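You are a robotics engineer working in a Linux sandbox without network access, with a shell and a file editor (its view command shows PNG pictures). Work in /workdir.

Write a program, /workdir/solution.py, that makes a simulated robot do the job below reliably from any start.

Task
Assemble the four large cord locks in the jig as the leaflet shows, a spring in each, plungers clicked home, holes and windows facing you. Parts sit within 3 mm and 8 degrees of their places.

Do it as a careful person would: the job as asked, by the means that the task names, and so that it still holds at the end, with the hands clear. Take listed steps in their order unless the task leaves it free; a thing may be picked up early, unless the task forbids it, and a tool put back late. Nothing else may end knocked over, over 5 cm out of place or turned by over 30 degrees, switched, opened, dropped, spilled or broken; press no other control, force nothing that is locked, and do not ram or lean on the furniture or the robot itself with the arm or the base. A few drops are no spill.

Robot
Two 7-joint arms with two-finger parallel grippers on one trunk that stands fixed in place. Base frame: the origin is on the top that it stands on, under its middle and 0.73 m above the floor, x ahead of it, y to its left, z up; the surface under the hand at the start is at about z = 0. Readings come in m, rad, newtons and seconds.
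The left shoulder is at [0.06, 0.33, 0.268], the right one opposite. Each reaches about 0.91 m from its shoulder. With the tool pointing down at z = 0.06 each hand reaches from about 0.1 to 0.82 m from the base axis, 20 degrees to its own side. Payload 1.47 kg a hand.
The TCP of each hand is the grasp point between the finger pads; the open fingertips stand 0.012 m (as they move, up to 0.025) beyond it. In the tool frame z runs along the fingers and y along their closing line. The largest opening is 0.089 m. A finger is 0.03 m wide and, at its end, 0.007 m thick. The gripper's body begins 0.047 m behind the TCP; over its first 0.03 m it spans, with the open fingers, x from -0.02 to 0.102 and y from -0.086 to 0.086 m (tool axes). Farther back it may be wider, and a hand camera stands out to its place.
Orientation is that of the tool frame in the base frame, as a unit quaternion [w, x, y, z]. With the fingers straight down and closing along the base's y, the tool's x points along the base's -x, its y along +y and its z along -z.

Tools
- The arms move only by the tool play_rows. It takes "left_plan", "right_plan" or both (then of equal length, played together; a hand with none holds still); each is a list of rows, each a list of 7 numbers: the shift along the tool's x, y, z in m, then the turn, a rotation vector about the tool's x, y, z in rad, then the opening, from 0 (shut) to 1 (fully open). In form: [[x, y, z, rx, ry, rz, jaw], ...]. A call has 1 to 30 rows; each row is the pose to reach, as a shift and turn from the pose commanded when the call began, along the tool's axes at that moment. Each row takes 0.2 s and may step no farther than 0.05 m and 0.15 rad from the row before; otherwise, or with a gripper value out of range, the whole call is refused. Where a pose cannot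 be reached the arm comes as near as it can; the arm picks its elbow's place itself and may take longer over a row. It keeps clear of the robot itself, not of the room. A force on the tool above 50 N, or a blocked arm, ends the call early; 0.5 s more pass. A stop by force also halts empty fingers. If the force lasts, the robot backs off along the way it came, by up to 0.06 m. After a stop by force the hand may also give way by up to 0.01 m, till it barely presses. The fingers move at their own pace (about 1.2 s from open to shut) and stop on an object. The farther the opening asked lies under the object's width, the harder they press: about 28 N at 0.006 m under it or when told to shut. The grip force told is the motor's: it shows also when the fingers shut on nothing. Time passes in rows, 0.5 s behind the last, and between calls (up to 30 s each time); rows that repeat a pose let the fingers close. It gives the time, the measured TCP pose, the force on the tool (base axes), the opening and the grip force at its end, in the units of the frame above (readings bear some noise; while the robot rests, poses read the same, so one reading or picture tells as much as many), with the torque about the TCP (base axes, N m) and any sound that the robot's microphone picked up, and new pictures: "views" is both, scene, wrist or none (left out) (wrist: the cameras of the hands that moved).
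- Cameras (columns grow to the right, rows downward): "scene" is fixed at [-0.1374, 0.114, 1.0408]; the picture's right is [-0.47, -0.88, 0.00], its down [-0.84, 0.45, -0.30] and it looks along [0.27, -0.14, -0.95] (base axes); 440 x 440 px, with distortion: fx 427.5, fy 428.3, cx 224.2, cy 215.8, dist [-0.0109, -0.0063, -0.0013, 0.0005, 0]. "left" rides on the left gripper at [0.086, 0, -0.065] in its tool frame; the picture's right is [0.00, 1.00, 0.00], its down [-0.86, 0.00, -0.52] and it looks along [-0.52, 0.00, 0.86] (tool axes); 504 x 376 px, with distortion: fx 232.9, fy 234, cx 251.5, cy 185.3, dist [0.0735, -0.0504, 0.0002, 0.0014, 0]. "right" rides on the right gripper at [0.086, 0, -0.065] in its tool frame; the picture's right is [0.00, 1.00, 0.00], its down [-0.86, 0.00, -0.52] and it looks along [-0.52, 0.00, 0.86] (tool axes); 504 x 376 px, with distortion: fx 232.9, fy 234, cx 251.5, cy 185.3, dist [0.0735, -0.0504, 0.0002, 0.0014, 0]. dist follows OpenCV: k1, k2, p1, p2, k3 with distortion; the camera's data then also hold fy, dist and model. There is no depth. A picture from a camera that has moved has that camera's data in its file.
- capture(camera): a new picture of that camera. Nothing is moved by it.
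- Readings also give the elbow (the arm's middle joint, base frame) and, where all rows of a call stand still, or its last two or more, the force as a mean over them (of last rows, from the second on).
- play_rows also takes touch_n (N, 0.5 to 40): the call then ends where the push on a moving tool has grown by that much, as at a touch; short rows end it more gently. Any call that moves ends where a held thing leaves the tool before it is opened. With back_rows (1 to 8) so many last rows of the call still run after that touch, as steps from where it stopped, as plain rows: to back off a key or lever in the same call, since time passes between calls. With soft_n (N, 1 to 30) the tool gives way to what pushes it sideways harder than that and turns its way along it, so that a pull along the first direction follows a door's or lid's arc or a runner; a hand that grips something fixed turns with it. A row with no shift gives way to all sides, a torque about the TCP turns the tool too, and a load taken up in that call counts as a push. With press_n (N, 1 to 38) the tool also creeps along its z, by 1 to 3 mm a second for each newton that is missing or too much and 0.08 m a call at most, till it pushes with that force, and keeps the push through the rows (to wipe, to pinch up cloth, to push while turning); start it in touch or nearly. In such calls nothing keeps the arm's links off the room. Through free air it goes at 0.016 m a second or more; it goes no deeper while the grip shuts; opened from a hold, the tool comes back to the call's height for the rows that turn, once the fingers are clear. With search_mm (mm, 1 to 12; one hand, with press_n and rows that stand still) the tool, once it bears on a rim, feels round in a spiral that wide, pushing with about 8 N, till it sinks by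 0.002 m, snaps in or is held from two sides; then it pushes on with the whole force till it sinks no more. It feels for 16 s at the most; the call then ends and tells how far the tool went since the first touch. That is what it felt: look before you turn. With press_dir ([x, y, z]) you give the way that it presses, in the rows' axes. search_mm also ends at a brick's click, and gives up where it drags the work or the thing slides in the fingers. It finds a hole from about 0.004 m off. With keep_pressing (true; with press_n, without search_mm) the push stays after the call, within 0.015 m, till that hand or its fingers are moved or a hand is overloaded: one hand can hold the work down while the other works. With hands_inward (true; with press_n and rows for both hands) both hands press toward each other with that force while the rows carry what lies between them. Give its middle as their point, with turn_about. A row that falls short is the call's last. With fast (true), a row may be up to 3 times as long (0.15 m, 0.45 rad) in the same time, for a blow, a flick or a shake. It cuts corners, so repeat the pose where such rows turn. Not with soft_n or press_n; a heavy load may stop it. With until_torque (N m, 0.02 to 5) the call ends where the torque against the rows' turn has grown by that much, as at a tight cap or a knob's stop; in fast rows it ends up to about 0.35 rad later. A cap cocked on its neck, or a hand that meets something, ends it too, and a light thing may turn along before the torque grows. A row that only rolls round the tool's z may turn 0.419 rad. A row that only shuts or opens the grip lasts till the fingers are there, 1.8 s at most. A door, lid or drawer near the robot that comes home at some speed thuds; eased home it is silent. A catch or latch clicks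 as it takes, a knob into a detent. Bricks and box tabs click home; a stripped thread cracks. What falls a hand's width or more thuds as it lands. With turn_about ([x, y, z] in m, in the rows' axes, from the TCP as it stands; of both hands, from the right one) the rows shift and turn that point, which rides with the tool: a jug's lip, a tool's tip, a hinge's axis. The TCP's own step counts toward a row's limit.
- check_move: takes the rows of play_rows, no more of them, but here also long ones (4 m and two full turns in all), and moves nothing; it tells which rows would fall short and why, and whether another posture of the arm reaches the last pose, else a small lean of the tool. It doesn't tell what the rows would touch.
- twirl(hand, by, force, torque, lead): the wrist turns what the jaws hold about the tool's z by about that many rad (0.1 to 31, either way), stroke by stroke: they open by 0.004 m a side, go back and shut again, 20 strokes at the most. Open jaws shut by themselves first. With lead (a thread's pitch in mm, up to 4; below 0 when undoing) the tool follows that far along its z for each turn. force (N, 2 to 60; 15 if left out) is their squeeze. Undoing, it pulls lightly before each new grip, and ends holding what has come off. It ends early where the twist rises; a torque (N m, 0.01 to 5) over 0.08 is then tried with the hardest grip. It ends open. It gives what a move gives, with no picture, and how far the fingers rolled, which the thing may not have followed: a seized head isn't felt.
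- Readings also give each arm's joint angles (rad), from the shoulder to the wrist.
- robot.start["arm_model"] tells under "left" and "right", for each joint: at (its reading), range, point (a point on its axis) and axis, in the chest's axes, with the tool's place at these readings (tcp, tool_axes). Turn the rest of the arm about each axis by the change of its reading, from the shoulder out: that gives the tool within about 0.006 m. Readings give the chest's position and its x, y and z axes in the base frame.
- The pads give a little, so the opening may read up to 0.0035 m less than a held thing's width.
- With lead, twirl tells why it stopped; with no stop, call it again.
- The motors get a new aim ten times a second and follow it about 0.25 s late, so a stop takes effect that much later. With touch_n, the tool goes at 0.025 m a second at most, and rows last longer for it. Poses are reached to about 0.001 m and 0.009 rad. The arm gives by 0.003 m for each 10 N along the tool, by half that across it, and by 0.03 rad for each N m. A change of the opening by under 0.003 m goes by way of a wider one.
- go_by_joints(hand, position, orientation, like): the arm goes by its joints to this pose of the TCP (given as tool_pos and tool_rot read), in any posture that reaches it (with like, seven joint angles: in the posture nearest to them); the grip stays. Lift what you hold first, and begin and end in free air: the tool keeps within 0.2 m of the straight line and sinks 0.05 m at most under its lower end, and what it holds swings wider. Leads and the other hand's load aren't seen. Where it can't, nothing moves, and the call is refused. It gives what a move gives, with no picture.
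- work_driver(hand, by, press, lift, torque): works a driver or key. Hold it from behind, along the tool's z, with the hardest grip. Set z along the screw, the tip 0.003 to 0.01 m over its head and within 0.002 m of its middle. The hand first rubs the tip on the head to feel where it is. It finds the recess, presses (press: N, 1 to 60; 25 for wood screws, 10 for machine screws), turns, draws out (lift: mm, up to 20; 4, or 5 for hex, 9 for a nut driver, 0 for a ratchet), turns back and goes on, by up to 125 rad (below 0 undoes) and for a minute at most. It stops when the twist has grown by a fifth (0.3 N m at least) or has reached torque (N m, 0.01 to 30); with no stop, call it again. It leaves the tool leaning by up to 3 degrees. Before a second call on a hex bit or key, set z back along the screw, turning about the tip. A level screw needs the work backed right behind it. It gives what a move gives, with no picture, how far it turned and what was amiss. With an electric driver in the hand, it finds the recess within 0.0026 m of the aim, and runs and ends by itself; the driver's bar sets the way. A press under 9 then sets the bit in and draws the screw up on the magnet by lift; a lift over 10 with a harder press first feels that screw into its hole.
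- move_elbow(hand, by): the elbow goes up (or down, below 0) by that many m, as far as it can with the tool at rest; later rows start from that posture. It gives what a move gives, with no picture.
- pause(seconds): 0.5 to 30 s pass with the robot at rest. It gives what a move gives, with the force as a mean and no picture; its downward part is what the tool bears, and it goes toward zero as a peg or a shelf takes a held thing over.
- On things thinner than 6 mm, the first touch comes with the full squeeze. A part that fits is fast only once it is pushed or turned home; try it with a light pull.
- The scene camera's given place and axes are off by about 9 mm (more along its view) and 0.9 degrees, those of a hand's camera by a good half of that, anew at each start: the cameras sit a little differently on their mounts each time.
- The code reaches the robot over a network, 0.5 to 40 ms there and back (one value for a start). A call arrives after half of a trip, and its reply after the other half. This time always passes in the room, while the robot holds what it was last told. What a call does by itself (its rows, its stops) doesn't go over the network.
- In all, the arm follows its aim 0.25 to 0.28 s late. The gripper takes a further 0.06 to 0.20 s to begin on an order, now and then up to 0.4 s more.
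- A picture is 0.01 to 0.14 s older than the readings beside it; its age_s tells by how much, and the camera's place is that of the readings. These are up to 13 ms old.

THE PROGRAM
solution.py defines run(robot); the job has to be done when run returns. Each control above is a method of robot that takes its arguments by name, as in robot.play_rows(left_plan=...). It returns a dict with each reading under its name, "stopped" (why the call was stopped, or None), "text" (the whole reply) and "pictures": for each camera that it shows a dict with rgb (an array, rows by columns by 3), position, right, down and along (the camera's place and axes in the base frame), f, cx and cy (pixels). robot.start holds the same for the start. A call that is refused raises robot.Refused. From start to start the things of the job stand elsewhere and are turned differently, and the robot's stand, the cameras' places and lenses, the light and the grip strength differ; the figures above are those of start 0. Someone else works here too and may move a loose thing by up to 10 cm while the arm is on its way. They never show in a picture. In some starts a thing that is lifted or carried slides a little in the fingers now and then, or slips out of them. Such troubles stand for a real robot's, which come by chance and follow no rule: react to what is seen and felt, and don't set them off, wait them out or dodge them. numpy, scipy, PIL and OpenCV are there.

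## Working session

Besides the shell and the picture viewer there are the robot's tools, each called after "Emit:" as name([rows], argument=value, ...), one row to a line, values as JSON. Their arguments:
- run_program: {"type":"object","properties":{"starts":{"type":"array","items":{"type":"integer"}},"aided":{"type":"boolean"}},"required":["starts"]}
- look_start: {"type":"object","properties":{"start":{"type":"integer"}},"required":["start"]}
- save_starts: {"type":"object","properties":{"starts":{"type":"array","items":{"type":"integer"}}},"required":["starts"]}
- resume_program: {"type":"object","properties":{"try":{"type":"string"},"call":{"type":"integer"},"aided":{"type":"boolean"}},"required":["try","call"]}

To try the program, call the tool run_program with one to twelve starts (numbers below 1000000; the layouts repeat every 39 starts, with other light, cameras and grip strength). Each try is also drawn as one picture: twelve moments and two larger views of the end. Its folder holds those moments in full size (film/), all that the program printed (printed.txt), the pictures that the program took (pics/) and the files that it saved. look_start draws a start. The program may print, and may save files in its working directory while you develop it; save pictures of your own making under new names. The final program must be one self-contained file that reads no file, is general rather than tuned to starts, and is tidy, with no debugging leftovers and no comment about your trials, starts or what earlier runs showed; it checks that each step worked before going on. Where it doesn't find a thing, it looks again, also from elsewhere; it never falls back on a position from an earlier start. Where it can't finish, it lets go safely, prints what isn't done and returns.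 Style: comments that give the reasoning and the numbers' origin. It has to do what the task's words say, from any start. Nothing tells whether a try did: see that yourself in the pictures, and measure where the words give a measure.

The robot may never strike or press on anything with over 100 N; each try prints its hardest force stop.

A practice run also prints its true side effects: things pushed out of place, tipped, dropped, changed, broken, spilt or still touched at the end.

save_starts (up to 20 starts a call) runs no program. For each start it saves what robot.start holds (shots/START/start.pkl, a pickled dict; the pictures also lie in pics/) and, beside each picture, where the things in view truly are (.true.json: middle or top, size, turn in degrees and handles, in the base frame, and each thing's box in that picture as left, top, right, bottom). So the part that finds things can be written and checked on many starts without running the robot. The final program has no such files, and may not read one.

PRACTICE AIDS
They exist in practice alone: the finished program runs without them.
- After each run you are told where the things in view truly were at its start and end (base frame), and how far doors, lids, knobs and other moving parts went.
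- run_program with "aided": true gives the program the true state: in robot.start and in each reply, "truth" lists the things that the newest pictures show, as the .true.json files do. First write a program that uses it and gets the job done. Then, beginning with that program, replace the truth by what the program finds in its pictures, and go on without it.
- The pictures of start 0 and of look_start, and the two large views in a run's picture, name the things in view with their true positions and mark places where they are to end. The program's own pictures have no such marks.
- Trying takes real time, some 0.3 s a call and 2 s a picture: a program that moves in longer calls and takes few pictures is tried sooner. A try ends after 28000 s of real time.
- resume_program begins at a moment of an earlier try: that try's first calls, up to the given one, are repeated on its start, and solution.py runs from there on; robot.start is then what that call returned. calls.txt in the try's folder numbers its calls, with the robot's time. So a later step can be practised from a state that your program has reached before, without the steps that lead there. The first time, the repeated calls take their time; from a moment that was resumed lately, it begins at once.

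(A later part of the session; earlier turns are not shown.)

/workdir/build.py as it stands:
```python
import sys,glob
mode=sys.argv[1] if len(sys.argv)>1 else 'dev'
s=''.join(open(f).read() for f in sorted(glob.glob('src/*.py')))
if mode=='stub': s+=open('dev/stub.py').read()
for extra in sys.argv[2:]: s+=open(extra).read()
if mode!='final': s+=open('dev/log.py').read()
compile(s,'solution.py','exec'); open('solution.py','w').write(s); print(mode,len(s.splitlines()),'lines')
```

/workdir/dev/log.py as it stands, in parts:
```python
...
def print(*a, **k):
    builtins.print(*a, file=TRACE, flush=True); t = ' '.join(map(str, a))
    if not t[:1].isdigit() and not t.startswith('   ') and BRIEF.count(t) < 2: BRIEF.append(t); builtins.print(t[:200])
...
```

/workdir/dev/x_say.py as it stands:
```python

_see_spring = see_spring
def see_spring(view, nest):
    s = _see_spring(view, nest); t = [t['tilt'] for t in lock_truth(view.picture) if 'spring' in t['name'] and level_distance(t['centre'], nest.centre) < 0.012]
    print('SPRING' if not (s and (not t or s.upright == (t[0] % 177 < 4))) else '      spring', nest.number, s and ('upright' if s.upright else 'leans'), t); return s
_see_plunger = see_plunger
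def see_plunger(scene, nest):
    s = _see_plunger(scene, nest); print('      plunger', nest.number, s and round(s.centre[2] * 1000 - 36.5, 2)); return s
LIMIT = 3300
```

```bash
cd /workdir && cat src/e_study.py src/e_tell.py && cat n16.py && cat ev.py
```

```text
def resting_axes(kind):
    """The ways in which a part can come to rest, upright first. A shell can also lean on its rim or lie on its side."""
    if kind is not SHELL:
        return [UP, *heading(np.arange(18) * 10 * DEG)]
    return [UP, -UP] + [np.sin(tilt) * way + np.cos(tilt) * UP for tilt in np.arange(37, 130, 12) * DEG
                        for way in heading(np.linspace(0, 2 * np.pi, round(30 * np.sin(tilt)), endpoint=False))]


class Look:
    """One picture of a part, with the part's best place in it for each way that it might rest."""

    def __init__(self, scene, seen, weight):
        self.scene, self.seen = scene, seen
        self.weight = weight / (1 + np.exp(-seen.belief))
        self.direction = bearing(seen.centre - scene.view.place)
        ways = [replace(Part.resting(seen.kind, axis, seen.floor), tone=seen.tone) for axis in resting_axes(seen.kind)]
        found = [scene.slide([way], seen.centre, 4 * MM) for way in (ways[:2] if seen.kind is SHELL else ways)]
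        if seen.kind is SHELL:  # whichever way it leans, it is the same ball
            _, ball = scene.slide([Part.resting(SHELL, unit(seen.centre - scene.view.place), seen.floor)], seen.centre, 4 * MM)
            found += [scene.sweep(way, ball.centre, 1.5 * MM, 0.75 * MM)[0] for way in ways[2:]]
        self.fits, self.options = np.array([fit for fit, _ in found]), [part for _, part in found]
        self.fits[0] += 0.05  # parts are set out upright


class Study:
    """Close looks at one part from several sides, and what they say together."""

    # A plunger's window is seen best from a little aside: head-on, reflections inside it mislead. Light from one
    # side shifts the fitted outline, which turns the window one way at one end and the other way at the other.
    WINDOW_VIEWS = np.array([33, -33, 213, 147]) * DEG

    def __init__(self, part):
        self.part, self.looks = part, []
        self.misses = []  # the directions of the looks that did not show it
        self.hole_score = self.end_score = 0.0

    @property
    def directions(self):
        return np.array([look.direction for look in self.looks])

    @property
    def sure_of_colour(self):
        return self.part.kind is SPRING or abs(self.part.tone) > 0.15

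    @property
    def suffices(self):
        """Is the part known well enough to be put in? In a tight place, two views of a window will do."""
        return self.sure_of_colour and len(self.wanted()) <= 2 * (self.part.kind is PLUNGER)

    def add(self, scene, weight=1.0):
        """Take in another picture. False if it does not show the part about where it should be."""
        seen = scene.identify(self.part.centre)
        # After one look, standing and lying along the line of sight may be in doubt, and with them the place.
        if len(self.looks) == 1 and level_distance(self.looks[0].seen.centre, self.part.centre) > 4 * MM:
            seen = max(seen, scene.identify(self.looks[0].seen.centre), key=lambda part: part.belief)
        if self.looks and seen.kind is not self.part.kind:
            same = scene.best(self.part.kind, self.part.centre, 8 * MM)
            if seen.belief > max(same.belief + sum(look.seen.belief for look in self.looks), 3):
                self.looks = []  # it had been taken for the wrong kind
            else:
                seen = same
        if seen.belief < -3:
            self.misses.append(bearing(self.part.centre - scene.view.place))
            return False
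        self.looks.append(Look(scene, seen, weight))
        way = np.argmax(sum(min(look.weight, 1) * look.fits for look in self.looks))
        sightings = [(look.scene, look.scene.refined(look.options[way])) for look in self.looks]
        # Across the line of sight a picture is about three times as exact as along it.
        weights = [look.weight * (np.eye(3) - 0.9 * np.outer(sight, sight)) for look, sight in zip(self.looks, heading(self.directions))]
        centre = np.linalg.solve(sum(weights), sum(w @ part.centre for w, (_, part) in zip(weights, sightings)))
        clearest = max(self.looks, key=lambda look: look.seen.belief)
        belief = sum(look.seen.belief + 2 for look in self.looks) - 2  # each has the odds against any one spot, about 7 to 1
        self.part = replace(clearest.options[way], centre=centre, belief=CERTAIN if belief >= 3 else belief,
                            tone=sum(look.seen.tone for look in self.looks))
        if seen.kind is not SPRING and self.part.upright:
            self.part.hole, self.hole_score = self.find_hole(sightings)
        if seen.kind is PLUNGER:
            self.tell_ends(sightings)
        return True

    @staticmethod
    def find_hole(sightings):
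        yaws = np.arange(180) * DEG
        scores = np.array([scene.hole_fits(part, heading(yaws)) for scene, part in sightings])
        power = 3 if sightings[0][1].kind is SHELL else 2  # one plain sight of it outweighs several faint ones
        total = np.linalg.norm(np.maximum(scores, 0), power, axis=0)
        best = np.argmax(total)
        offsets = wrap(yaws - yaws[best], np.pi)
        crest = np.maximum(total - 0.8 * total[best], 1e-9) * (np.abs(offsets) < 12 * DEG)
        return heading(yaws[best] + crest @ offsets / crest.sum()), total[best]

    def tell_ends(self, sightings):
        """Turn the plunger end for end if its ends say so. On one that stands, the window's height has a say too."""
        self.end_score = sum(scene.end_evidence(part) for scene, part in sightings)
        if self.part.upright:
            _, inverted = self.find_hole([(scene, replace(part, axis=-UP)) for scene, part in sightings])
            self.end_score += 3 * (self.hole_score - inverted) + 0.3
        if self.end_score < 0:
            self.part = replace(self.part, axis=-self.part.axis, hole=None)

    def wanted(self):
        """The directions from one of which another look is needed."""
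        part, taken, both_ways = self.part, self.directions, np.array([0, np.pi])

        def lacking(directions, leeway, period):
            return directions[(np.abs(wrap(directions[:, None] - taken, period)) > leeway).all(1)]

        if not self.looks and (part.hole is None or not part.upright):
            return np.arange(24) * 15 * DEG
        if self.looks and (part.belief < CERTAIN or not self.sure_of_colour):
            return taken[-1] + np.pi / 2 + both_ways
        if part.kind is PLUNGER and part.upright:
            return lacking(bearing(part.hole) + self.WINDOW_VIEWS, 17 * DEG, 2 * np.pi)
        if part.kind is SHELL and part.upright:
            if self.hole_score > 0.58:  # shading and highlights give up to 0.45
                return np.zeros(0)
            return both_ways + (bearing(part.hole) if self.hole_score > 0.42 or not self.looks else taken[-1] + 70 * DEG)
        if part.kind is SHELL:  # its mouth may be on any side, or underneath
            return lacking(taken[0] + np.array([90, 180, 270]) * DEG, 45 * DEG, 2 * np.pi)
        if part.kind is PLUNGER and part.lying and abs(self.end_score) < 0.5:
            return bearing(part.axis) + both_ways
        return lacking(taken[0] + np.pi / 2 + both_ways, 45 * DEG, np.pi)


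# ---------------------------------------------------------------- seeing what is in and over a nest

def see_spring(view, nest):
    """The spring that a look from straight above shows in the shell, or None.

    One that stands is a light ring with the dark bore inside and all round it; one that leans is a bar.
    """
    spring = nest.part_in_place(SPRING)
    shifts, ways = np.arange(-3, 3.1, 0.25) * MM, heading(np.arange(24) * 15 * DEG)
    middles = nest.centre + grid(shifts, shifts, [spring.spot(SPRING.height)[2]])

    def steel(points, discount=0.7):
        """Lightness, with red discounted: steel is bluer than the shade in a bore, above all in a beige one."""
        return view.read(view.project(points), view.logs) @ [-discount, 0, 1] / (1 - discount)

    def level(percentile, *radii):
        rings = middles[:, None] + np.concatenate([radius * MM * ways for radius in radii])
        return np.percentile(steel(rings, 0.7 if nest.colour == "beige" else 0.3), percentile, axis=1)

    ring = level(25, 3) - np.maximum(level(75, 0.6, 1.2), level(85, 4.8, 5.4))
    if ring.max() > 0.28:  # 0.4 or more for one that stands, else under 0.17
        return replace(spring, centre=at_height(middles[np.argmax(ring)], spring.centre[2]))
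    middle = middles[np.argmax(level(30, 7.9) - level(40, 6.5))]
    disc = grid(*[np.arange(-6, 6.1, 0.25) * MM] * 2, [0.0])
    disc = disc[np.linalg.norm(disc, axis=1) < 6 * MM]
    lightness = steel(middle + disc)
    lightness -= np.percentile(lightness, 15)
    if np.median(lightness[np.linalg.norm(disc, axis=1) < 3 * MM]) < 0.55:  # 0.74 or more across a bar, under 0.36 if empty
        return None
    bar = disc[lightness > 0.55]
    return replace(spring, axis=unit(UP + np.linalg.eigh(bar.T @ bar)[1][:, -1]))


def has_turned(scene, plunger):
    """Does a plunger in the fingers show its window plainly elsewhere than it should? It may have slid by 1 mm."""
    turns = np.arange(-90, 90, 2) * DEG
    fits = np.max([scene.hole_fits(replace(plunger, centre=plunger.centre + slide * UP), heading(bearing(plunger.hole) + turns))
                   for slide in (-MM, 0, MM)], axis=0)
    return fits[np.abs(turns) < 9 * DEG].max() < 0.7 * fits.max()  # 0.85 or more if it has not, about 0.55 a facet away


def see_plunger(scene, nest):
    """The plunger that a look from the side shows in the shell, or None. Its height is taken against the shell's."""
    shell, home = nest.part_in_place(SHELL), nest.part_in_place(PLUNGER)
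    _, shell = scene.slide([shell], shell.centre, 4 * MM)
    lifts = np.arange(-2, 12, 0.25)[:, None] * MM * UP
    outline = replace(home, centre=at_height(shell.centre, home.centre[2]) + lifts).silhouette(scene.view.place)
    fits = scene.support(outline[:, outline[0, :, :, 2].min(-1) > home.centre[2] - 1 * MM])  # the cap alone
    if fits.max() < 0.6:  # 0.75 or more with a plunger; the background alone gives up to 0.5
        return None
    return replace(home, centre=home.centre + lifts[np.argmax(fits)])
# phantoms at the jig's front wall
from ld import *
def work(r):
    o=[]; L=loads(r); n=0; hit=0
    for i,e in enumerate(L):
        if e['cam']=='scene' or e['mount'] is None or i<4: continue
        v=vw(e); b=Bench(*L[-1]['jig']); c=b.to_jig(v.place)
        if not (c[0]<-0.06 and np.linalg.norm(c)<0.25 and (b.centre-v.place)@v.axes[:,2]>0.05): continue
        n+=1
        if n>12: break
        for k,nest in zip(e['nests'],b.nests):
            for kind in k: nest.expect(K[kind])
        for p in Scene(v,b).parts():
            l=b.to_jig(p.centre)
            if -0.045<l[0]<-0.02 and abs(l[1])<0.115 and not any(level_distance(t['centre'],p.centre)<0.012 for t in locks(e['pic'])): o.append(f"{p.kind.name[:2]}{p.belief:.1f}#{i}")
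    return f"{r} n{n} {' '.join(o)}"
if __name__=='__main__': print('\n'.join(pmap(work,[f.split('/')[1] for f in sorted(glob.glob('runs/034_*'))])))
# compact event list of a trace
import sys,re
L=open(f'runs/{sys.argv[1]}/trace.txt').read().splitlines(); a,b=(int(x) for x in sys.argv[2:4]) if len(sys.argv)>3 else (0,9999); n=0; o=[]
for l in L:
    m=re.match(r'(\d+) \[(\d+)\+([\d.]+)\] (\S*) (.*)',l)
    if m: n=int(m[1])
    if not a<=n<=b: continue
    if m:
        k=m[4].split('/'); p=re.search(r' ([lr]) \d+ \[([^]]*)\] \[([^]]*)\]',m[5]); pp=p and p[1]+','.join(f'{float(x):.0f}' for x in (p[2]+' '+p[3]).split())
        if 'can_follow' in k: o.append('X')
        elif 'raise_elbow' in k: o.append('')
        elif 'unwind' in k: o.append('U')
        elif 'park' in k: o.append('P')
        elif k[-1]=='look_somewhere_new': o.append('s'+p[1])
        elif k[-1]=='go_close': o.append('c')
        elif k[-1]=='set_jaw' and 'grip' in k: o.append(f"{n}:GRIP({pp} {re.search(r' o (\S+) g (\S+)',m[5])[0]})")
        elif k[-1]=='set_jaw': o.append(f"{n}:{'DOWN' if 'set_down' in k else k[0].upper()}({pp})\n")
        if 'heard' in m[5]: o.append(re.search(r"'heard': '[^']*'",m[5])[0][9:])
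    elif l.startswith(('Setback','The ')): o.append(f'{n}:'+l+'\n')
    elif ' add ' in l: o.append('NO' if 'NOT' in l else re.sub(r'(\w\w)\w+ (\w\w)\w+ \[ *(\S+) +(\S+).*?\] (b\S+).*',r'\1\2(\3,\4)\5',l.split('seen ')[1].split(' ->')[0])+('T' if 'axis' in l.split('->')[1] else ''))
t=re.sub(' +',' ',' '.join(o))
for w in ('sl','sr','c NO','X'): t=re.sub(r'(?:%s ){3,}'%w,lambda m:f'{w}*{m[0].count(w)} ',t)
print(t)
```

Emit:
run_program(starts=[199,209,215,222], aided=true)

```text
start 199: the program ran to its end; ended at 478 s after 205 calls; force stops 0; side effects: none; picture: runs/036_start199/film.png
truly, at the start (base frame, m): large lock shell middle [0.243, 0.474, 0.011], turned -110.0 degrees; lock spring middle [0.394, 0.324, 0.007], turned 102.0 degrees; large lock shell middle [0.171, 0.541, 0.011], turned -162.0 degrees; lock spring middle [0.294, 0.235, 0.007], turned 14.0 degrees; large lock shell middle [0.324, 0.73, 0.011], turned 45.0 degrees; large lock shell middle [0.408, 0.6, 0.011], turned -129.0 degrees; large lock plunger middle [0.444, 0.291, 0.01], turned -61.0 degrees; large lock plunger middle [0.455, 0.478, 0.01], turned 69.0 degrees; large lock plunger middle [0.352, 0.116, 0.01], turned -160.0 degrees; large lock plunger middle [0.162, 0.314, 0.01], turned 120.0 degrees; yellow buckle body middle [0.344, 0.03, 0.006], turned -104.0 degrees; black buckle body middle [0.344, -0.042, 0.007], turned -82.0 degrees; blue buckle body middle [0.426, -0.043, 0.006], turned -84.0 degrees; green buckle body middle [0.263, 0.033, 0.006], turned -95.0 degrees; red buckle body middle [0.253, -0.042, 0.006], turned -80.0 degrees; cord spool middle [0.605, -0.005, 0.038], turned -52.0 degrees
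truly, at the end (base frame, m): large lock shell middle [0.316, 0.494, 0.026], turned -90.0 degrees; lock spring middle [0.394, 0.324, 0.007], turned 102.0 degrees; large lock shell middle [0.135, 0.58, 0.011], turned -139.0 degrees; lock spring middle [0.294, 0.235, 0.007], turned 14.0 degrees; large lock shell middle [0.324, 0.73, 0.011], turned 45.0 degrees; large lock shell middle [0.316, 0.444, 0.026], turned -90.0 degrees; lock spring middle [0.274, 0.562, 0.007], turned -53.0 degrees; large lock plunger middle [0.444, 0.291, 0.01], turned -61.0 degrees; large lock plunger middle [0.455, 0.478, 0.01], turned 69.0 degrees; large lock plunger middle [0.352, 0.116, 0.01], turned -160.0 degrees; large lock plunger middle [0.162, 0.314, 0.01], turned 120.0 degrees; stock carton middle [0.635, 0.703, 0.147], turned -85.0 degrees; stock carton middle [0.635, 0.697, 0.105], turned -89.0 degrees; buckle leaflet middle [0.604, -0.28, 0.133], turned -90.0 degrees; spring block middle [0.41, 0.42, 0.006], turned -90.0 degrees; stock carton middle [0.635, 0.703, 0.063], turned -93.0 degrees
Setback: the black shell slipped out of the fingers.
Setback: the beige shell slipped out of the fingers.
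Setback: there is no shell in nest 2.
All four locks are assembled.

start 209: the program ran to its end; ended at 498 s after 221 calls; force stops 0; side effects: none; picture: runs/036_start209/film.png
truly, at the start (base frame, m): large lock shell middle [0.235, 0.54, 0.011], turned 54.0 degrees; lock spring middle [0.339, 0.242, 0.007], turned -85.0 degrees; large lock shell middle [0.394, 0.585, 0.011], turned 57.0 degrees; lock spring middle [0.439, 0.327, 0.007], turned 85.0 degrees; large lock shell middle [0.258, 0.372, 0.011], turned 113.0 degrees; lock spring middle [0.352, 0.277, 0.007], turned -76.0 degrees; large lock shell middle [0.204, 0.637, 0.011], turned -29.0 degrees; lock spring middle [0.479, 0.337, 0.007], turned -141.0 degrees; large lock plunger middle [0.392, 0.234, 0.01], turned -172.0 degrees; large lock plunger middle [0.25, 0.286, 0.01], turned -16.0 degrees; large lock plunger middle [0.404, 0.151, 0.01], turned 6.0 degrees; large lock plunger middle [0.209, 0.208, 0.01], turned 59.0 degrees; cord spool middle [0.605, -0.005, 0.038], turned -52.0 degrees; blue buckle body middle [0.426, -0.043, 0.006], turned -84.0 degrees; yellow buckle body middle [0.344, 0.03, 0.006], turned -104.0 degrees; black buckle body middle [0.344, -0.042, 0.007], turned -82.0 degrees
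truly, at the end (base frame, m): large lock shell middle [0.294, 0.599, 0.011], turned -46.0 degrees; lock spring middle [0.339, 0.242, 0.007], turned -85.0 degrees; large lock shell middle [0.316, 0.444, 0.026], turned 89.0 degrees; large lock shell middle [0.316, 0.494, 0.026], turned 89.0 degrees; lock spring middle [0.352, 0.277, 0.007], turned -76.0 degrees; large lock shell middle [0.204, 0.637, 0.011], turned -29.0 degrees; large lock plunger middle [0.392, 0.234, 0.01], turned -172.0 degrees; large lock plunger middle [0.25, 0.286, 0.01], turned -16.0 degrees; large lock plunger middle [0.404, 0.151, 0.01], turned 6.0 degrees; large lock plunger middle [0.209, 0.208, 0.01], turned 59.0 degrees; buckle leaflet middle [0.604, -0.28, 0.133], turned -90.0 degrees; spring block middle [0.41, 0.42, 0.006], turned -90.0 degrees; cord lock leaflet middle [0.608, 0.424, 0.133], turned -90.0 degrees; stock carton middle [0.635, 0.697, 0.021], turned -88.0 degrees
Setback: the black shell slipped out of the fingers.
The shell in nest 1 does not sit right; taking it out again.
Setback: the left arm was stopped on its way.
Setback: the beige shell slipped out of the fingers.
The shell in nest 2 does not sit right; taking it out again.
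All four locks are assembled.

start 215: the program ran to its end; ended at 473 s after 196 calls; force stops 0; side effects: none; picture: runs/036_start215/film.png
truly, at the start (base frame, m): large lock shell middle [0.327, 0.338, 0.011], turned 84.0 degrees; large lock shell middle [0.437, 0.321, 0.011], turned -47.0 degrees; large lock shell middle [0.403, 0.258, 0.011], turned 57.0 degrees; lock spring middle [0.202, 0.165, 0.007], turned -138.0 degrees; large lock shell middle [0.229, 0.065, 0.011], turned -91.0 degrees; large lock plunger middle [0.338, -0.075, 0.01], turned -152.0 degrees; large lock plunger middle [0.35, 0.283, 0.01], turned -26.0 degrees; large lock plunger middle [0.143, 0.184, 0.01], turned 66.0 degrees; large lock plunger middle [0.31, -0.111, 0.01], turned 20.0 degrees; spring block middle [0.41, 0.12, 0.006], turned -90.0 degrees; cord lock leaflet middle [0.604, 0.12, 0.133], turned -90.0 degrees; cord spool middle [0.625, -0.15, 0.038], turned -160.0 degrees; yellow buckle body middle [0.344, -0.27, 0.006], turned -104.0 degrees
truly, at the end (base frame, m): large lock shell middle [0.327, 0.338, 0.011], turned 84.0 degrees; lock spring middle [0.376, 0.078, 0.007], turned 159.0 degrees; large lock shell middle [0.437, 0.321, 0.011], turned -47.0 degrees; lock spring middle [0.39, 0.22, 0.007], turned -175.0 degrees; large lock shell middle [0.316, 0.194, 0.026], turned 91.0 degrees; lock spring middle [0.202, 0.165, 0.007], turned -138.0 degrees; large lock shell middle [0.315, 0.146, 0.026], turned -91.0 degrees; large lock plunger middle [0.338, -0.075, 0.01], turned -152.0 degrees; large lock plunger middle [0.35, 0.283, 0.01], turned -26.0 degrees; large lock plunger middle [0.143, 0.184, 0.01], turned 66.0 degrees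; large lock plunger middle [0.31, -0.111, 0.01], turned 20.0 degrees; buckle leaflet middle [0.604, -0.58, 0.133], turned -90.0 degrees; stock carton middle [0.635, 0.403, 0.147], turned -85.0 degrees; stock carton middle [0.635, 0.397, 0.105], turned -89.0 degrees; stock carton middle [0.635, 0.403, 0.063], turned -93.0 degrees
Setback: the black shell slipped out of the fingers.
Setback: there is no shell in nest 1.
Setback: the beige shell slipped out of the fingers.
The shell in nest 2 does not sit right; taking it out again.
All four locks are assembled.

start 222: the program ran to its end; ended at 422 s after 181 calls; force stops 0; side effects: none; picture: runs/036_start222/film.png
truly, at the start (base frame, m): large lock shell middle [0.421, 0.439, 0.011], turned -25.0 degrees; large lock shell middle [0.392, 0.261, 0.011], turned -17.0 degrees; lock spring middle [0.379, -0.011, 0.007], turned 61.0 degrees; large lock shell middle [0.137, 0.196, 0.011], turned 14.0 degrees; lock spring middle [0.391, -0.075, 0.007], turned -90.0 degrees; large lock shell middle [0.209, 0.246, 0.011], turned -127.0 degrees; lock spring middle [0.389, 0.367, 0.007], turned -4.0 degrees; large lock plunger middle [0.222, -0.038, 0.01], turned -121.0 degrees; large lock plunger middle [0.279, 0.263, 0.01], turned 118.0 degrees; large lock plunger middle [0.327, -0.099, 0.01], turned 96.0 degrees; large lock plunger middle [0.264, -0.047, 0.01], turned 34.0 degrees; cord lock leaflet middle [0.604, 0.12, 0.133], turned -90.0 degrees; stock carton middle [0.635, 0.403, 0.147], turned -85.0 degrees; spring block middle [0.41, 0.12, 0.006], turned -90.0 degrees; stock carton middle [0.635, 0.397, 0.105], turned -89.0 degrees; stock carton middle [0.635, 0.403, 0.063],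 turned -93.0 degrees
truly, at the end (base frame, m): large lock shell middle [0.421, 0.439, 0.011], turned -25.0 degrees; lock spring middle [0.157, 0.089, 0.007], turned 54.0 degrees; large lock shell middle [0.316, 0.145, 0.026], turned 89.0 degrees; large lock shell middle [0.316, 0.196, 0.026], turned -90.0 degrees; large lock shell middle [0.209, 0.246, 0.011], turned -127.0 degrees; large lock plunger middle [0.222, -0.038, 0.01], turned -121.0 degrees; large lock plunger middle [0.279, 0.263, 0.01], turned 118.0 degrees; large lock plunger middle [0.327, -0.099, 0.01], turned 96.0 degrees; large lock plunger middle [0.264, -0.047, 0.01], turned 34.0 degrees; buckle leaflet middle [0.604, -0.58, 0.133], turned -90.0 degrees; stock carton middle [0.635, 0.403, 0.147], turned -85.0 degrees; stock carton middle [0.635, 0.397, 0.105], turned -89.0 degrees; black buckle body middle [0.344, -0.342, 0.007], turned -82.0 degrees; red buckle body middle [0.253, -0.342, 0.006], turned -80.0 degrees; stock carton middle [0.635, 0.403, 0.063], turned -93.0 degrees
Setback: the black shell slipped out of the fingers.
Setback: the beige shell slipped out of the fingers.
The shell in nest 2 does not sit right; taking it out again.
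All four locks are assembled.
```

```bash
cd /workdir && python ev.py 036_start209 | cut -c1-900 && grep -n "stopped on its way" -B6 runs/036_start209/trace.txt | cut -c1-330
```

```text
P P P P P P c NO c blsh(235.9,537.8)b13.2 blsh(236.7,539.1)b14.2 29:GRIP(l235,541,33,-34,0 o 0.0271 g 9.4) 36:DO(l336,495,81,-180,40)
 36:Setback: the black shell slipped out of the fingers.
 sl*16 c blsh(317.3,494.7)b9.8T c blsh(318.,494.9)b12.8T c c blsh(318.6,495.8)b10.5T c c blsh(318.1,494.9)b13.3T 86:The shell in nest 1 does not sit right; taking it out again.
 blsh(320.2,494.6)b25.1T 90:GRIP(l317,496,51,-8,-0 o 0.0268 g 9.4) 95:DOWN(l309,595,28,-18,-49)
 X*4 c c 103:Setback: the left arm was stopped on its way.
 X*4 c blsh(186.5,379.7)b9.8 blsh(186.6,377.2)b12.5 114:GRIP(l196,382,30,-153,25 o 0.0268 g 10.3) 119:DOWN(l245,521,30,-173,25)
 c blsh(234.8,519.2)b12.5 blsh(235.9,518.9)b15.6 126:GRIP(l235,519,32,-173,0 o 0.0269 g 9.2) 132:DO(l315,494,50,180,-0)
 c blsh(316.4,494.1)b23.3 c blsh(315.9,493.1)b21.7 c c blsh(318.1,494.2)b17.7 c besh(395.9,584.5)b8.6 besh(395.6,585.2)b12.9 146:GRIP(l396,584,31,-33,-0 o 0.0267 g 10.4) 153:DO(l340,444,81,179,40)
 153:Setback: the beige shell slipped out of the fingers.
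 sl*9 c besh(314.9,442.3)b20.4T c besh(317.1,443.4)b19.2T c c besh(313.2,447.)b13.1T c c besh(317.1,443.2)b20.9T 184:The shell in nest 2 does not sit right; taking it out again.
 besh(318.9,439.8)b19.0T 188:GRIP(l313,448,52,-60,15 o 0.0273 g 9.5) 193:DOWN(l399,530,34,-70,-22)
 c besh(396.4,538.3)b7.1 besh(396.1,540.3)b11.4 200:GRIP(l396,540,32,-0,0 o 0.0272 g 9.4) 206:DO(l315,444,50,-180,0)
 c besh(314.8,443.9)b27.8 c c besh(317.1,444.2)b20.8 c besh(319.8,442.7)b14.3 c c besh(315.3,442.9)b21.6 P
132-99 [339+1.1] do/attempt/take_turn/fetch/find/study/go_close/can_follow left REFUSED ["(row 27: the arm would meet the robot's body; short by 0.007 m and 0.0 rad; no clear posture reaches the last "]
133-100 [341+1.3] do/attempt/take_turn/fetch/find/study/go_close/can_follow left REFUSED ["(row 27: the arm would meet the robot's body; short by 0.016 m and 0.0 rad; no clear posture reaches the last "]
134-102 [342+3.8] do/attempt/take_turn/fetch/find/study/go_close t239 l 19 [230.2 435.3  83.7] [-151.7   11.4] o 0.0576 g 0.1 F [-0.7, -0.4, -0.2] 
135-103 [346+4.9] do/attempt/take_turn/fetch/find/study/go_close t242 l 18 [172.8 385.4  78.5] [150.2  38. ] o 0.0576 g 0.1 F [0.4, -0.3, 0.5] 
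136-     TEXT t: 242.3 left_tool_pos: [0.1728, 0.3854, 0.0785] left_tool_rot: [-0.083, 0.914, -0.243, -0.315] left_wrist_force: [0.4, -0.3, 0.5] left_moment: [0.0, -0.01, 0.02] left_opening: 0.0576 left_grip_force: 0.1 left_joint angles: [0.182, -0.426, -0.148, 2.962, -0.353, 1.243, -0.229] left_elbow: [-0.0101, 
137-     #29 shell [0.188, 0.379, 0.011] y-63 t0 
138:Setback: the left arm was stopped on its way.
```

```bash
cd /workdir && cat src/g_move.py src/f_arm.py
```

```text
class Mover:
    """Gets either hand about the bench, with the other one out of its way."""

    def __init__(self, robot):
        self.robot = robot
        self.arms = [Arm(robot, side) for side in ARM_BASES]  # once the jig is found, the nearer one is first
        self.bench = None

    @property
    def main(self):
        return self.arms[0]

    def stands_well(self, arm, poses):
        """At which of these poses is the arm at ease, and clear of the stock, the walls and the rest of the robot?"""
        elbow, wrist, at_ease = arm.posture(poses)
        clear = self.bench.distance_from_room(np.linspace(elbow, wrist, 4)).min(0) > LINK_RADIUS
        # Where the hand leans, the robot swings the elbow out to that side.
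        swung = elbow - 0.3 * at_height(tool_axes(poses)[..., 2], 0)
        clear &= self.bench.distance_from_walls(swung) > 0.12
        # check_move refuses to bring the forearm closer than this to the pole or to the other arm.
        forearm = np.linspace(arm.base, wrist, 12)
        clear &= level_distance(forearm, np.zeros(3)).min(0) > 0.11
        return at_ease & clear & (level_distance(forearm, arm.base * [1, -1, 1]).min(0) > 0.15)

    def room(self, arm, poses, opening, ignoring=None):
        """The hand's clearance at each pose; below zero where the arm cannot stand well."""
        room, possible = np.full(len(poses), -1.0), np.flatnonzero(self.stands_well(arm, poses))
        for first in range(0, len(possible), 200):  # in batches, to keep the arrays small
            batch = possible[first:first + 200]
            room[batch] = self.bench.clearance(poses[batch], opening, ignoring)
        return room

    def route(self, arm, goal, opening):
        """A path to `goal` that is clear of obstacles, or None: up, across (by way of a detour), down."""
        start, end = raised(np.array([arm.pose, goal]), opening, arm.clear_height)
        if arm.effort(goal[None])[0] < 1:
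            start, end = arm.pose, goal
        margin = min(8 * MM, self.bench.clearance(np.array([start, end]), opening).min() - 1 * MM)

        azimuths = bearing(np.array([start, end])[:, :3] - arm.base)
        options = grid([0.25, 0.32, 0.39, 0.46], np.linspace(azimuths.min() - 0.4, azimuths.max() + 0.4, 7),
                       [max(start[2], end[2]), HIGH], np.linspace(start[3], end[3], 3), [0.0])
        vias = np.c_[(arm.base + options[:, :1] * heading(options[:, 1]))[:, :2], options[:, 2:]]
        vias = vias[np.abs(vias[:, 3] - options[:, 1] - np.pi) < np.pi - 20 * DEG]
        detour = np.linalg.norm(vias[:, :3] - start[:3], axis=1) + np.linalg.norm(vias[:, :3] - end[:3], axis=1)
        for stops in itertools.chain([[start, end]], ([start, via, end] for via in vias[np.argsort(detour)])):
            across = np.concatenate([arm.leg(a, b, swing=True) for a, b in zip(stops, stops[1:])] + [[end]])
            between = np.concatenate([across, (across[1:] + across[:-1]) / 2])
            awkward = ~self.stands_well(arm, across)
            if awkward[np.argmin(awkward):].sum() <= 1 and self.bench.clearance(between, opening).min() >= margin:
                return np.concatenate([arm.leg(arm.pose, start), across, arm.leg(end, goal)])
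        return None

    def travel(self, arm, goals, opening=None, below=None, look=True):
        """Go to the first of the goals that is in reach (with its pose `below`); tell which, or None."""
        if not len(goals):
            return None
        for other in self.arms:
            if other is not arm:
                self.park(other)
        if arm.wound_up and not arm.held:
            self.unwind(arm)
        return self.move(arm, goals, opening, below, look)

    def move(self, arm, goals, opening=None, below=None, look=False):
        opening = arm.jaw if opening is None else opening
        refused = np.zeros((0, 5))
        arm.raise_elbow()
        for i, goal in enumerate(arm.unwrapped(goals)):
            if (np.abs(refused - goal) < [0.025, 0.025, 0.025, 25 * DEG, 5 * DEG]).all(1).any():
                continue
            path = self.route(arm, goal, max(opening, arm.opening))
            if path is not None:
                beyond = [] if below is None else [np.r_[below[i, :3], goal[3:]]]
                if arm.can_follow(np.array([*path, *beyond, goal])):
                    arm.jaw, arm.trim = opening, np.zeros(3)
                    self.play(arm, np.array([*path, goal]), look)
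                    arm.learn_trim()
                    return i
            refused = np.vstack([refused, goal])
            if len(refused) == 3 and arm.lift():  # the trouble may be the way out, not the goals
                return self.move(arm, goals, opening, below, look)
            if len(refused) >= 10:
                break
        return None

    def play(self, arm, path, look):
        """An elbow that is long enough to swing against a wall is put back every four rows."""
        near_wall = self.bench.distance_from_walls(arm.base) < UPPER_ARM + LINK_RADIUS
        pieces = np.array_split(path, -(-len(path) // 4) if near_wall else 1)
        for piece in pieces:
            if not arm.follow(piece, look and piece is pieces[-1]):
                raise Setback(f"the {arm.side} arm was stopped on its way")
            if piece is not pieces[-1]:
                arm.raise_elbow(slack=0.03)

    def move_high(self, arm, azimuths, heights=(HIGH,)):
        options = grid(azimuths * DEG, heights, np.arange(12) * 30 * DEG)
        places = arm.base + HIGH_RADIUS * heading(options[:, 0]) + options[:, 1:2] * UP
        goals = np.c_[places, options[:, 2], np.zeros(len(options))]
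        goals = goals[self.room(arm, goals, arm.opening) > 15 * MM]
        return self.move(arm, goals[np.argsort(arm.effort(goals) + 50 * (HIGH - goals[:, 2]))]) is not None

    def unwind(self, arm):
        """A wrist that flips back swings the hand out by up to 0.2 m, so this is done well away from the walls."""
        azimuths = np.arange(-60, 61, 15)
        if self.move_high(arm, azimuths[self.bench.distance_from_walls(arm.base + HIGH_RADIUS * heading(azimuths * DEG)) > 0.25]):
            arm.raise_elbow()
            arm.take_plain_posture()

    def park(self, arm):
        """High up and well to its own side, where it is out of the other arm's way."""
        outward = np.sign(arm.base[1])
        if outward * arm.place[1] < 0.5 or arm.place[2] < 0.24:
            if not self.move_high(arm, outward * np.array([45, 60, 75]), [HIGH, 0.25]):
                self.move_high(arm, outward * np.array([25, 35]), [HIGH, 0.25])


# ---------------------------------------------------------------- moving an arm

class Setback(Exception):
    """A step did not work out; it may be tried again."""


class OutOfSight(Setback):
    """No camera can be brought close to the part."""


class DeadEnd(Setback):
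    """Trying again would not help."""


CLEAR_HEIGHT = 0.056  # 10 mm above a finished lock, the tallest thing in the work area
LOOK_HEIGHT = 0.031   # the fingertips pass over the jig and over any loose part
HIGH = 0.33           # the fingertips pass over the leaflet and the stock
HIGH_RADIUS = 0.425   # with the hand that high and this far from the base, the elbow is right over the shoulder
HANG = 0.012          # no part stands out farther from the fingers
ROW_SHIFT, ROW_TURN = 0.045, 0.14  # just under the limits for one row
CARRY_SHIFT = 0.025                # slower with a part, so that one that slips out does not roll far
GENTLE_TOUCH = 3.5                 # N; the force reading's noise is about 0.7 N


class Arm:
    """One arm. Rows are relative to the pose last commanded, so that pose is kept here."""

    def __init__(self, robot, side):
        self.robot, self.side, self.base = robot, side, ARM_BASES[side]
        model = robot.start["arm_model"][side]
        self.swing_sense = np.sign(model["axis"][0][2])
        self.roll_sense = -np.sign(np.dot(model["axis"][6], model["tool_axes"][2]))
        # The TCP reads about 1 mm off, always the same way. The camera's place shows how, if it is on its usual seat.
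        self.bias = at_height(View(robot.start["pictures"][side]).tool_place - robot.start[f"{side}_tool_pos"], 0)
        self.bias *= np.linalg.norm(self.bias) < 1.7 * MM
        self.mount = None          # the camera's mounting error, once it has been measured
        self.held = None           # the part in the fingers, in the tool frame
        self.grip_pitch = 0.0      # the hand's pitch when it took that part
        self.note(robot.start)
        self.jaw = min(self.opening, MAX_OPENING)
        self.take_measured_pose()

    def note(self, reply):
        self.reply = reply
        self.place = reply[f"{self.side}_tool_pos"] + self.bias
        self.axes = Rotation.from_quat(np.roll(reply[f"{self.side}_tool_rot"], -1)).as_matrix()
        self.opening, self.joints = reply[f"{self.side}_opening"], np.array(reply[f"{self.side}_joint angles"])

    def take_measured_pose(self):
        """After a stop the robot commands the pose that it has come to."""
        self.pose = pose_of(self.place, self.axes)
        middle = bearing(self.place - self.base) + np.pi + self.roll_sense * self.joints[6]
        self.pose[3] = middle + wrap(self.pose[3] - middle)
        self.aim_axes, self.trim = self.axes, np.zeros(3)

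    @property
    def grips(self):
        """Do the fingers press on something? They are never told to shut on each other."""
        return self.reply[f"{self.side}_grip_force"] > 1.5

    @property
    def clear_height(self):
        return CLEAR_HEIGHT + (HANG if self.held else 0)

    def unwrapped(self, poses):
        """The wrist cannot turn the camera past the side of the arm's own base: count yaw from there."""
        azimuth = bearing(poses[..., :3] - self.base)
        poses = poses.copy()
        poses[..., 3] = azimuth + (poses[..., 3] - azimuth) % (2 * np.pi)
        return poses

    def posture(self, poses):
        """For the arm with its elbow straight up: the elbow, the wrist, and whether it is at ease there.

        Close to a joint's limit, or with the wrist straight, the robot would swing its elbow far out
        and down, or flip its wrist. check_move has the last word on reach.
        """
        axes = tool_axes(poses)
        along, shoulder = axes[..., 2], self.base + 0.268 * UP
        offset = heading(bearing(poses[:, :3] - self.base))
        for _ in range(6):  # the tool's axis passes 76 mm beside the wrist, on the side to which the forearm points
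            wrist = poses[:, :3] - 0.247 * along - 0.076 * unit(offset)
            span, out = np.linalg.norm(wrist - shoulder, axis=1), heading(bearing(wrist - shoulder))
            slope = (np.arcsin((wrist - shoulder)[:, 2] / span)
                     - np.arccos(np.clip((span ** 2 + FOREARM ** 2 - UPPER_ARM ** 2) / (2 * span * FOREARM), -1, 1)))
            to_wrist, roll_axis = (np.cos(s)[:, None] * out + np.sin(s)[:, None] * UP for s in (slope, slope - 12.8 * DEG))
            offset = roll_axis - dot(roll_axis, along)[:, None] * along
        twist, bend = angle_between(np.cross(UP, out), np.cross(roll_axis, along)), angle_between(roll_axis, along)  # joints 5, 6
        at_ease = ((span > 0.145) & (span < 0.635) & (wrist[:, 2] > 0.08) & (out[:, 0] > -0.9)
                   & (twist < np.minimum(bend + 42 * DEG, 100 * DEG)) & (np.abs(bend - 95 * DEG) < 75 * DEG)
                   & (angle_between(offset, axes[..., 0]) < 165 * DEG))  # joint 7
        return wrist - FOREARM * to_wrist, wrist, at_ease

    def raise_elbow(self, slack=0.05):
        """The elbow sinks sideways from move to move, unless it is put back now and then."""
        elbow, _, at_ease = self.posture(self.pose[None])
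        if at_ease[0] and level_distance(elbow[0], self.reply[f"{self.side}_elbow"]) > slack:
            self.note(self.robot.move_elbow(hand=self.side, by=0.3))

    @property
    def wound_up(self):
        """Joints 1 and 3 wind up against each other as the elbow passes over the shoulder; or the wrist has flipped."""
        return abs(self.joints[2]) > 100 * DEG or abs(self.joints[4]) > 125 * DEG

    def take_plain_posture(self):
        """With the hand high and upright and the elbow over the shoulder. The angles are those of the robot at rest."""
        azimuth = bearing(self.place - self.base)
        like = [self.swing_sense * azimuth, 0, 0, 2.0, 0, 1.25, self.roll_sense * wrap(self.pose[3] - azimuth - np.pi)]
        with contextlib.suppress(self.robot.Refused):
            self.note(self.robot.go_by_joints(hand=self.side, position=self.reply[f"{self.side}_tool_pos"],
                                              orientation=self.reply[f"{self.side}_tool_rot"], like=like))
            self.take_measured_pose()

    def effort(self, poses):
        """Roughly the number of rows that it takes to get to these poses."""
        change = self.unwrapped(poses) - self.pose
        return np.maximum(np.linalg.norm(change[:, :3], axis=1) / ROW_SHIFT,
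                          np.linalg.norm(change[:, 3:], axis=1) / ROW_TURN)

    # Paths are arrays of poses, one to a row.

    def leg(self, start, end, swing=False):
        """A straight leg, or one that swings round the base. It ends gently: a hard stop overshoots by 3 mm."""
        ends = np.array([start, end])
        length = np.linalg.norm(end[:3] - start[:3])
        if swing:
            radius, azimuth = level_distance(ends, self.base), bearing(ends[:, :3] - self.base)
            ends[:, 0], ends[:, 1] = radius, azimuth
            length = np.linalg.norm((ends[1, :3] - ends[0, :3]) * [1, radius.max(), 1])
        rows = max(length / (CARRY_SHIFT if self.held else ROW_SHIFT), np.linalg.norm(end[3:] - start[3:]) / ROW_TURN)
        if rows < 1e-4:
            return np.zeros((0, 5))
        steps = np.r_[0.4, np.ones(int(np.ceil(max(rows - 1.4, 0)))), 0.55, 0.28, 0.12, 0.05]
        path = ends[0] + (np.cumsum(steps) / steps.sum())[:, None] * (ends[1] - ends[0])
        if swing:
            path[:, :2] = (self.base + path[:, :1] * heading(path[:, 1]))[:, :2]
        return path

    def plan(self, path):
        shifts = (path[:, :3] - self.pose[:3]) @ self.aim_axes
        turns = turn_vector(self.aim_axes.T @ tool_axes(path))
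        for i in range(1, len(turns)):  # past half a turn, keep counting the same way round
            if np.linalg.norm(turns[i] - turns[i - 1]) > np.pi:
                turns[i] -= 2 * np.pi * unit(turns[i])
        return {f"{self.side}_plan": np.c_[shifts, turns, np.full(len(path), self.jaw / MAX_OPENING)].tolist()}

    def can_follow(self, path):
        sparse = path[np.unique(np.linspace(0, len(path) - 1, 30).round().astype(int))]
        return "every row is in reach" in self.robot.check_move(**self.plan(sparse))

    def follow(self, path, look=False, **options):
        """Play the path, with a picture at its end if asked; False if it was stopped or fell short."""
        pieces = np.array_split(path, -(-len(path) // 30))
        for piece in pieces:
            views = "wrist" if look and piece is pieces[-1] else "none"
            self.note(self.robot.play_rows(**self.plan(piece), views=views, **options))
            self.pose, self.aim_axes = piece[-1].copy(), tool_axes(piece[-1])
            astray = (np.linalg.norm(self.place - self.pose[:3]) > 8 * MM
                      or np.linalg.norm(turn_vector(self.axes.T @ self.aim_axes)) > 3 * DEG)
            if self.reply["stopped"] or astray:
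                self.take_measured_pose()
            if self.held and not self.grips:
                raise Setback(f"the {self.held} slipped out of the fingers")
            if self.reply["stopped"] or astray:
                return False
        return True

    def straight(self, goal, **options):
        """A short straight move. With touch_n the robot goes slowly by itself, so it needs no easing."""
        goal = shifted(goal, self.trim)
        goal[3] = self.pose[3] + wrap(goal[3] - self.pose[3])
        if "touch_n" in options:
            rows = max(np.linalg.norm(goal[:3] - self.pose[:3]) / 0.005, np.linalg.norm(goal[3:] - self.pose[3:]) / ROW_TURN)
            return self.follow(np.linspace(self.pose, goal, int(rows) + 2)[1:], **options)
        return self.follow(np.array([*self.leg(self.pose, goal), goal]), **options)

    def feel_for(self, goal):
        """Go down to `goal` or to a touch; tell how far above the goal that ended.

        The force reading has spikes and a move may end short, so an early end counts only the second time.
        """
        for _ in range(2):
            untouched = self.straight(goal, touch_n=GENTLE_TOUCH)
            if self.place[2] < goal[2] + 1.5 * MM:
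                break
            if untouched:
                self.learn_trim()
        return self.place[2] - goal[2]

    def learn_trim(self):
        """A move ends about 0.5 mm off at random; what goes beyond that stays, and can be aimed off."""
        error = self.pose[:3] - self.trim - self.place
        self.trim = self.trim + error * np.maximum(0.3, 1 - 0.7 * MM / (np.abs(error) + 1e-9))

    def set_jaw(self, opening, look=False):
        self.jaw = min(opening, MAX_OPENING)
        self.follow(self.pose[None], look)

    def lift(self):
        """Get clear of all that stands on the bench; tell whether the hand rose."""
        before, goal = self.pose[2], raised(self.pose, self.jaw, self.clear_height)
        if goal[2] > before + 1 * MM:
            self.follow(np.array([*self.leg(self.pose, goal), goal]))
        return self.pose[2] > before + 1 * MM

    def view(self):
        """The picture that came with the last move, or else a new one."""
        if self.side not in self.reply["pictures"]:
            self.follow(self.pose[None], look=True)
        view = View(self.reply["pictures"][self.side], self.mount, self.opening, self.place)
        if self.mount is None:
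            self.mount = calibrate([view])
        return view
```

```bash
cd /workdir && sed -n 136p runs/036_start209/trace.txt | cut -c1-900; sed -n 139,146p runs/036_start209/trace.txt | cut -c1-260; cat dev/log.py
```

```text
     TEXT t: 242.3 left_tool_pos: [0.1728, 0.3854, 0.0785] left_tool_rot: [-0.083, 0.914, -0.243, -0.315] left_wrist_force: [0.4, -0.3, 0.5] left_moment: [0.0, -0.01, 0.02] left_opening: 0.0576 left_grip_force: 0.1 left_joint angles: [0.182, -0.426, -0.148, 2.962, -0.353, 1.243, -0.229] left_elbow: [-0.0101, 
104 [351+2.4] do/attempt/recover/lift t244 l 6 [176.3 385.2  82.5] [150.2  38. ] o 0.0576 g 0.1 F [0.8, -0.5, 0.0] 
105 [353+0.5] do/attempt/take_turn/fetch/find/study/go_close/can_follow left REFUSED ["(row 2: the arm would meet the robot's body; short by 0.013 m and 0.0 rad; no clear posture reaches the last p"]
106 [354+0.6] do/attempt/take_turn/fetch/find/study/go_close/can_follow left REFUSED ["(row 11: the arm would meet the robot's body; short by 0.011 m and 0.0 rad; no clear posture reaches the last "]
107 [354+0.6] do/attempt/take_turn/fetch/find/study/go_close/can_follow left REFUSED ["(row 18: the arm would meet the robot's body; short by 0.004 m and 0.0 rad; no clear posture reaches the last "]
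108 [355+0.9] do/attempt/take_turn/fetch/find/study/go_close/can_follow left REFUSED ["(row 17: the arm would meet the robot's body; short by 0.005 m and 0.0 rad; no clear posture reaches the last "]
110 [356+4.8] do/attempt/take_turn/fetch/find/study/go_close t248 l 13 [177.8 385.3  57.7] [149.7  24.8] o 0.0576 g 0.2 F [-0.2, 0.2, 0.2] 
     #30 shell [0.188, 0.379, 0.011] y-63 t0 
       update_map blsh-1 bepl8 stsp2 besh7 besh12 bepl16 stsp-1 stsp-3 blpl15 blpl13 stsp11 stsp8 bepl6 stsp16 stsp3 stsp-4 blsh50 blsh18


# ================= development shim: logging =================
import pickle, sys, time, traceback
np.set_printoptions(suppress=True, precision=4, linewidth=200)
_view_init = View.__init__
def _vi(self, picture, *a, **k):
    _view_init(self, picture, *a, **k); self.picture = picture
View.__init__ = _vi
import builtins
TRACE = open('trace.txt', 'w'); BRIEF = []
def print(*a, **k):
    builtins.print(*a, file=TRACE, flush=True); t = ' '.join(map(str, a))
    if not t[:1].isdigit() and not t.startswith('   ') and BRIEF.count(t) < 2: BRIEF.append(t); builtins.print(t[:200])
LOG = []; POSES = []; LIMIT = globals().get('LIMIT', 1800); NOTE = {}
def _stack():
    f = sys._getframe(2); names = []; loc = {}
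    while f is not None and f.f_code.co_name != 'run':
        n = f.f_code.co_name
        if n not in ('follow', 'call', '<genexpr>', '<listcomp>', 'assemble', 'travel', 'move', 'play'): names.append(n)
        for k in ('part', 'nest', 'arm'):
            if k in f.f_locals and k not in loc: loc[k] = f.f_locals[k]
        f = f.f_back
    return names[::-1], loc
def lock_truth(reply):
    return [t for t in reply.get('truth', []) if 'lock ' in t['name'] and 'leaflet' not in t['name']]
def _pack(p): return p and dict(kind=p.kind.name, colour=p.colour, centre=p.centre.copy(), axis=p.axis.copy(), hole=None if p.hole is None else p.hole.copy(), belief=p.belief)
def _say(p): return f"{p} {(p.centre*1000).round(1)} b{p.belief:.1f}" + ('' if p.hole is None else f" y{wrap(bearing(p.hole)-np.pi/2,np.pi)/DEG:.1f}") + ('' if p.upright else f" axis{p.axis.round(2)}")
DONE = [0]
def flush():
    if LOG: pickle.dump(LOG, open(f'log_{DONE[0] // 25:02d}.pkl', 'wb')); DONE[0] += len(LOG); LOG.clear()
class Spy:
    def __init__(s, robot):
        s.r = robot; s.start = robot.start; s.Refused = robot.Refused; s.n = 0; s.t0 = time.time(); s.job = None
        for c, p in s.start['pictures'].items(): p['truth'] = s.start.get('truth', [])
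    def __getattr__(s, name):
        def call(*a, **kw):
            if time.time() - s.t0 > LIMIT: raise SystemExit
            t = time.time(); rep = getattr(s.r, name)(*a, **kw); s.n += 1
            names, loc = _stack(); side = 'left' if 'left_plan' in kw else 'right'
            head = f"{s.n} [{t-s.t0:.0f}+{time.time()-t:.1f}] {'/'.join(names)}"
            if name == 'check_move':
                if 'every row is in reach' not in rep: print(head, side, 'REFUSED', [v[v.find('('):][:110] for k, v in rep.items() if 'short' in k])
                return rep
            extra = {k: (v[:90] if isinstance(v, str) else v) for k, v in rep.items() if v and (k in ('stopped', 'heard') or 'short' in k)}
            if name == 'play_rows':
                R = Rotation.from_quat(np.roll(rep[side + '_tool_rot'], -1)).as_matrix(); p = pose_of(rep[side + '_tool_pos'], R)
                POSES.append((side, p, rep[side + '_joint angles'], rep[side + '_elbow']))
                print(head, f"t{rep['t']:.0f}", side[0], len(kw[side + '_plan']), (p[:3] * 1000).round(1), (wrap(p[3:]) / DEG).round(1), 'o', rep[side + '_opening'], 'g', rep[side + '_grip_force'], 'F', rep[side + '_wrist_force'], extra or '')
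                if not rep['stopped'] and s.job and 'touch_n' not in kw and ('short' in rep['text'] or 'could not' in rep['text']): print('     TEXT', rep['text'][:300].replace('\n', ' '))
            else: print(head, name, extra or '', [rep.get(k + '_elbow') for k in ('left', 'right')], rep.get('text', '')[:100].replace('\n', ' '))
            for c, p in rep.get('pictures', {}).items():
                p['truth'] = rep.get('truth', [])
                arm = next((a for a in s.job.arms if a.side == c), None); b = s.job.bench
                if arm: p['position'] = View(p, tcp=rep[c + '_tool_pos'] + arm.bias).told_place
                part = loc.get('part'); held = arm and arm.held; nest = loc.get('nest')
                LOG.append(dict(n=s.n, tag='/'.join(names), cam=c, pic=p, opening=rep.get(c + '_opening', 0), mount=arm and arm.mount, jig=b and (b.centre, b.yaw),
                                part=_pack(part), nest=nest and nest.number, held=_pack(held), note=dict(NOTE),
                                nests=b and [{k.name: _pack(q) for k, q in n.parts.items()} for n in b.nests]))
                if arm:
                    v = View(p); near = [t for t in lock_truth(rep) if level_distance(t['centre'], v.tool_place) < 0.02 or (part and level_distance(t['centre'], part.centre) < 0.02 and not held)
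                                         or (nest and not part and level_distance(t['centre'], nest.centre) < 0.02)]
                    print('     #%d' % (DONE[0] + len(LOG) - 1), '; '.join(f"{t['name'].split()[-1]} {t['centre']} y{wrap(t['yaw'],180):.0f} t{t['tilt']}" + (f" tool{(v.to_tool(np.array(t['centre']))*1000).round(1)}" if held else '') for t in near), f'held{(held.centre*1000).round(1)}' if held else '')
                if len(LOG) == 25: flush()
            return rep
        return call
def _after(cls, name, say):
    f = getattr(cls, name)
    def call(self, *a, **k):
        r = f(self, *a, **k); print('      ', name, say(self, r, *a)); return r
    setattr(cls, name, call)
_after(Study, 'add', lambda s, r, *a: (f"seen {_say(s.looks[-1].seen)} -> {_say(s.part)} hs{s.hole_score:.2f} es{s.end_score:.2f}" if r else 'NOT SEEN'))
_after(Finder, 'update_map', lambda s, r, *a: ' '.join(f"{(p.colour or 's')[:2]}{p.kind.name[:2]}{p.belief:.0f}" for p in s.bench.parts))
_Job_init = Mover.__init__
def _ji(self, robot, *a):
    robot.job = self; _Job_init(self, robot, *a)
Mover.__init__ = _ji
_run = run
def run(robot):
    try: _run(Spy(robot))
    except SystemExit: print('WATCHDOG')
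    except Exception: traceback.print_exc(file=sys.stdout); raise
    finally:
        flush(); import resource; print('   peak MB', resource.getrusage(resource.RUSAGE_SELF).ru_maxrss // 1024)
        pickle.dump(POSES, open('poses.pkl', 'wb'))
```

```bash
cd /workdir && python - <<'E'
import glob,collections
c=collections.defaultdict(list)
for f in sorted(glob.glob('runs/0[23]*_start*')):
    r,s=f.split('/')[1].split('_start'); 
    if int(r) in (29,30,31,34): c[int(s)%39].append(r)
print({l:c[l] for l in range(39)})
E
python build.py dev dev/x_say.py; df -h /workdir | tail -1; du -sh runs
```

```text
{0: [], 1: [], 2: [], 3: ['031'], 4: [], 5: ['029'], 6: ['031'], 7: ['029'], 8: [], 9: ['029'], 10: ['029'], 11: [], 12: [], 13: ['034'], 14: ['029'], 15: ['031', '034', '034'], 16: ['031', '034'], 17: ['029'], 18: ['031'], 19: ['029'], 20: ['029'], 21: ['029', '030', '034'], 22: ['029', '034'], 23: ['029', '031'], 24: ['029'], 25: ['030', '031', '031'], 26: ['031', '034'], 27: ['030'], 28: ['030'], 29: ['030'], 30: ['030'], 31: ['030'], 32: ['030'], 33: ['030', '031', '034', '034'], 34: ['030'], 35: ['030', '034'], 36: ['030'], 37: ['031', '034', '034'], 38: ['031']}
dev 2256 lines
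/dev/vda        252G   11G   71G  14% /
8.7G	runs
```

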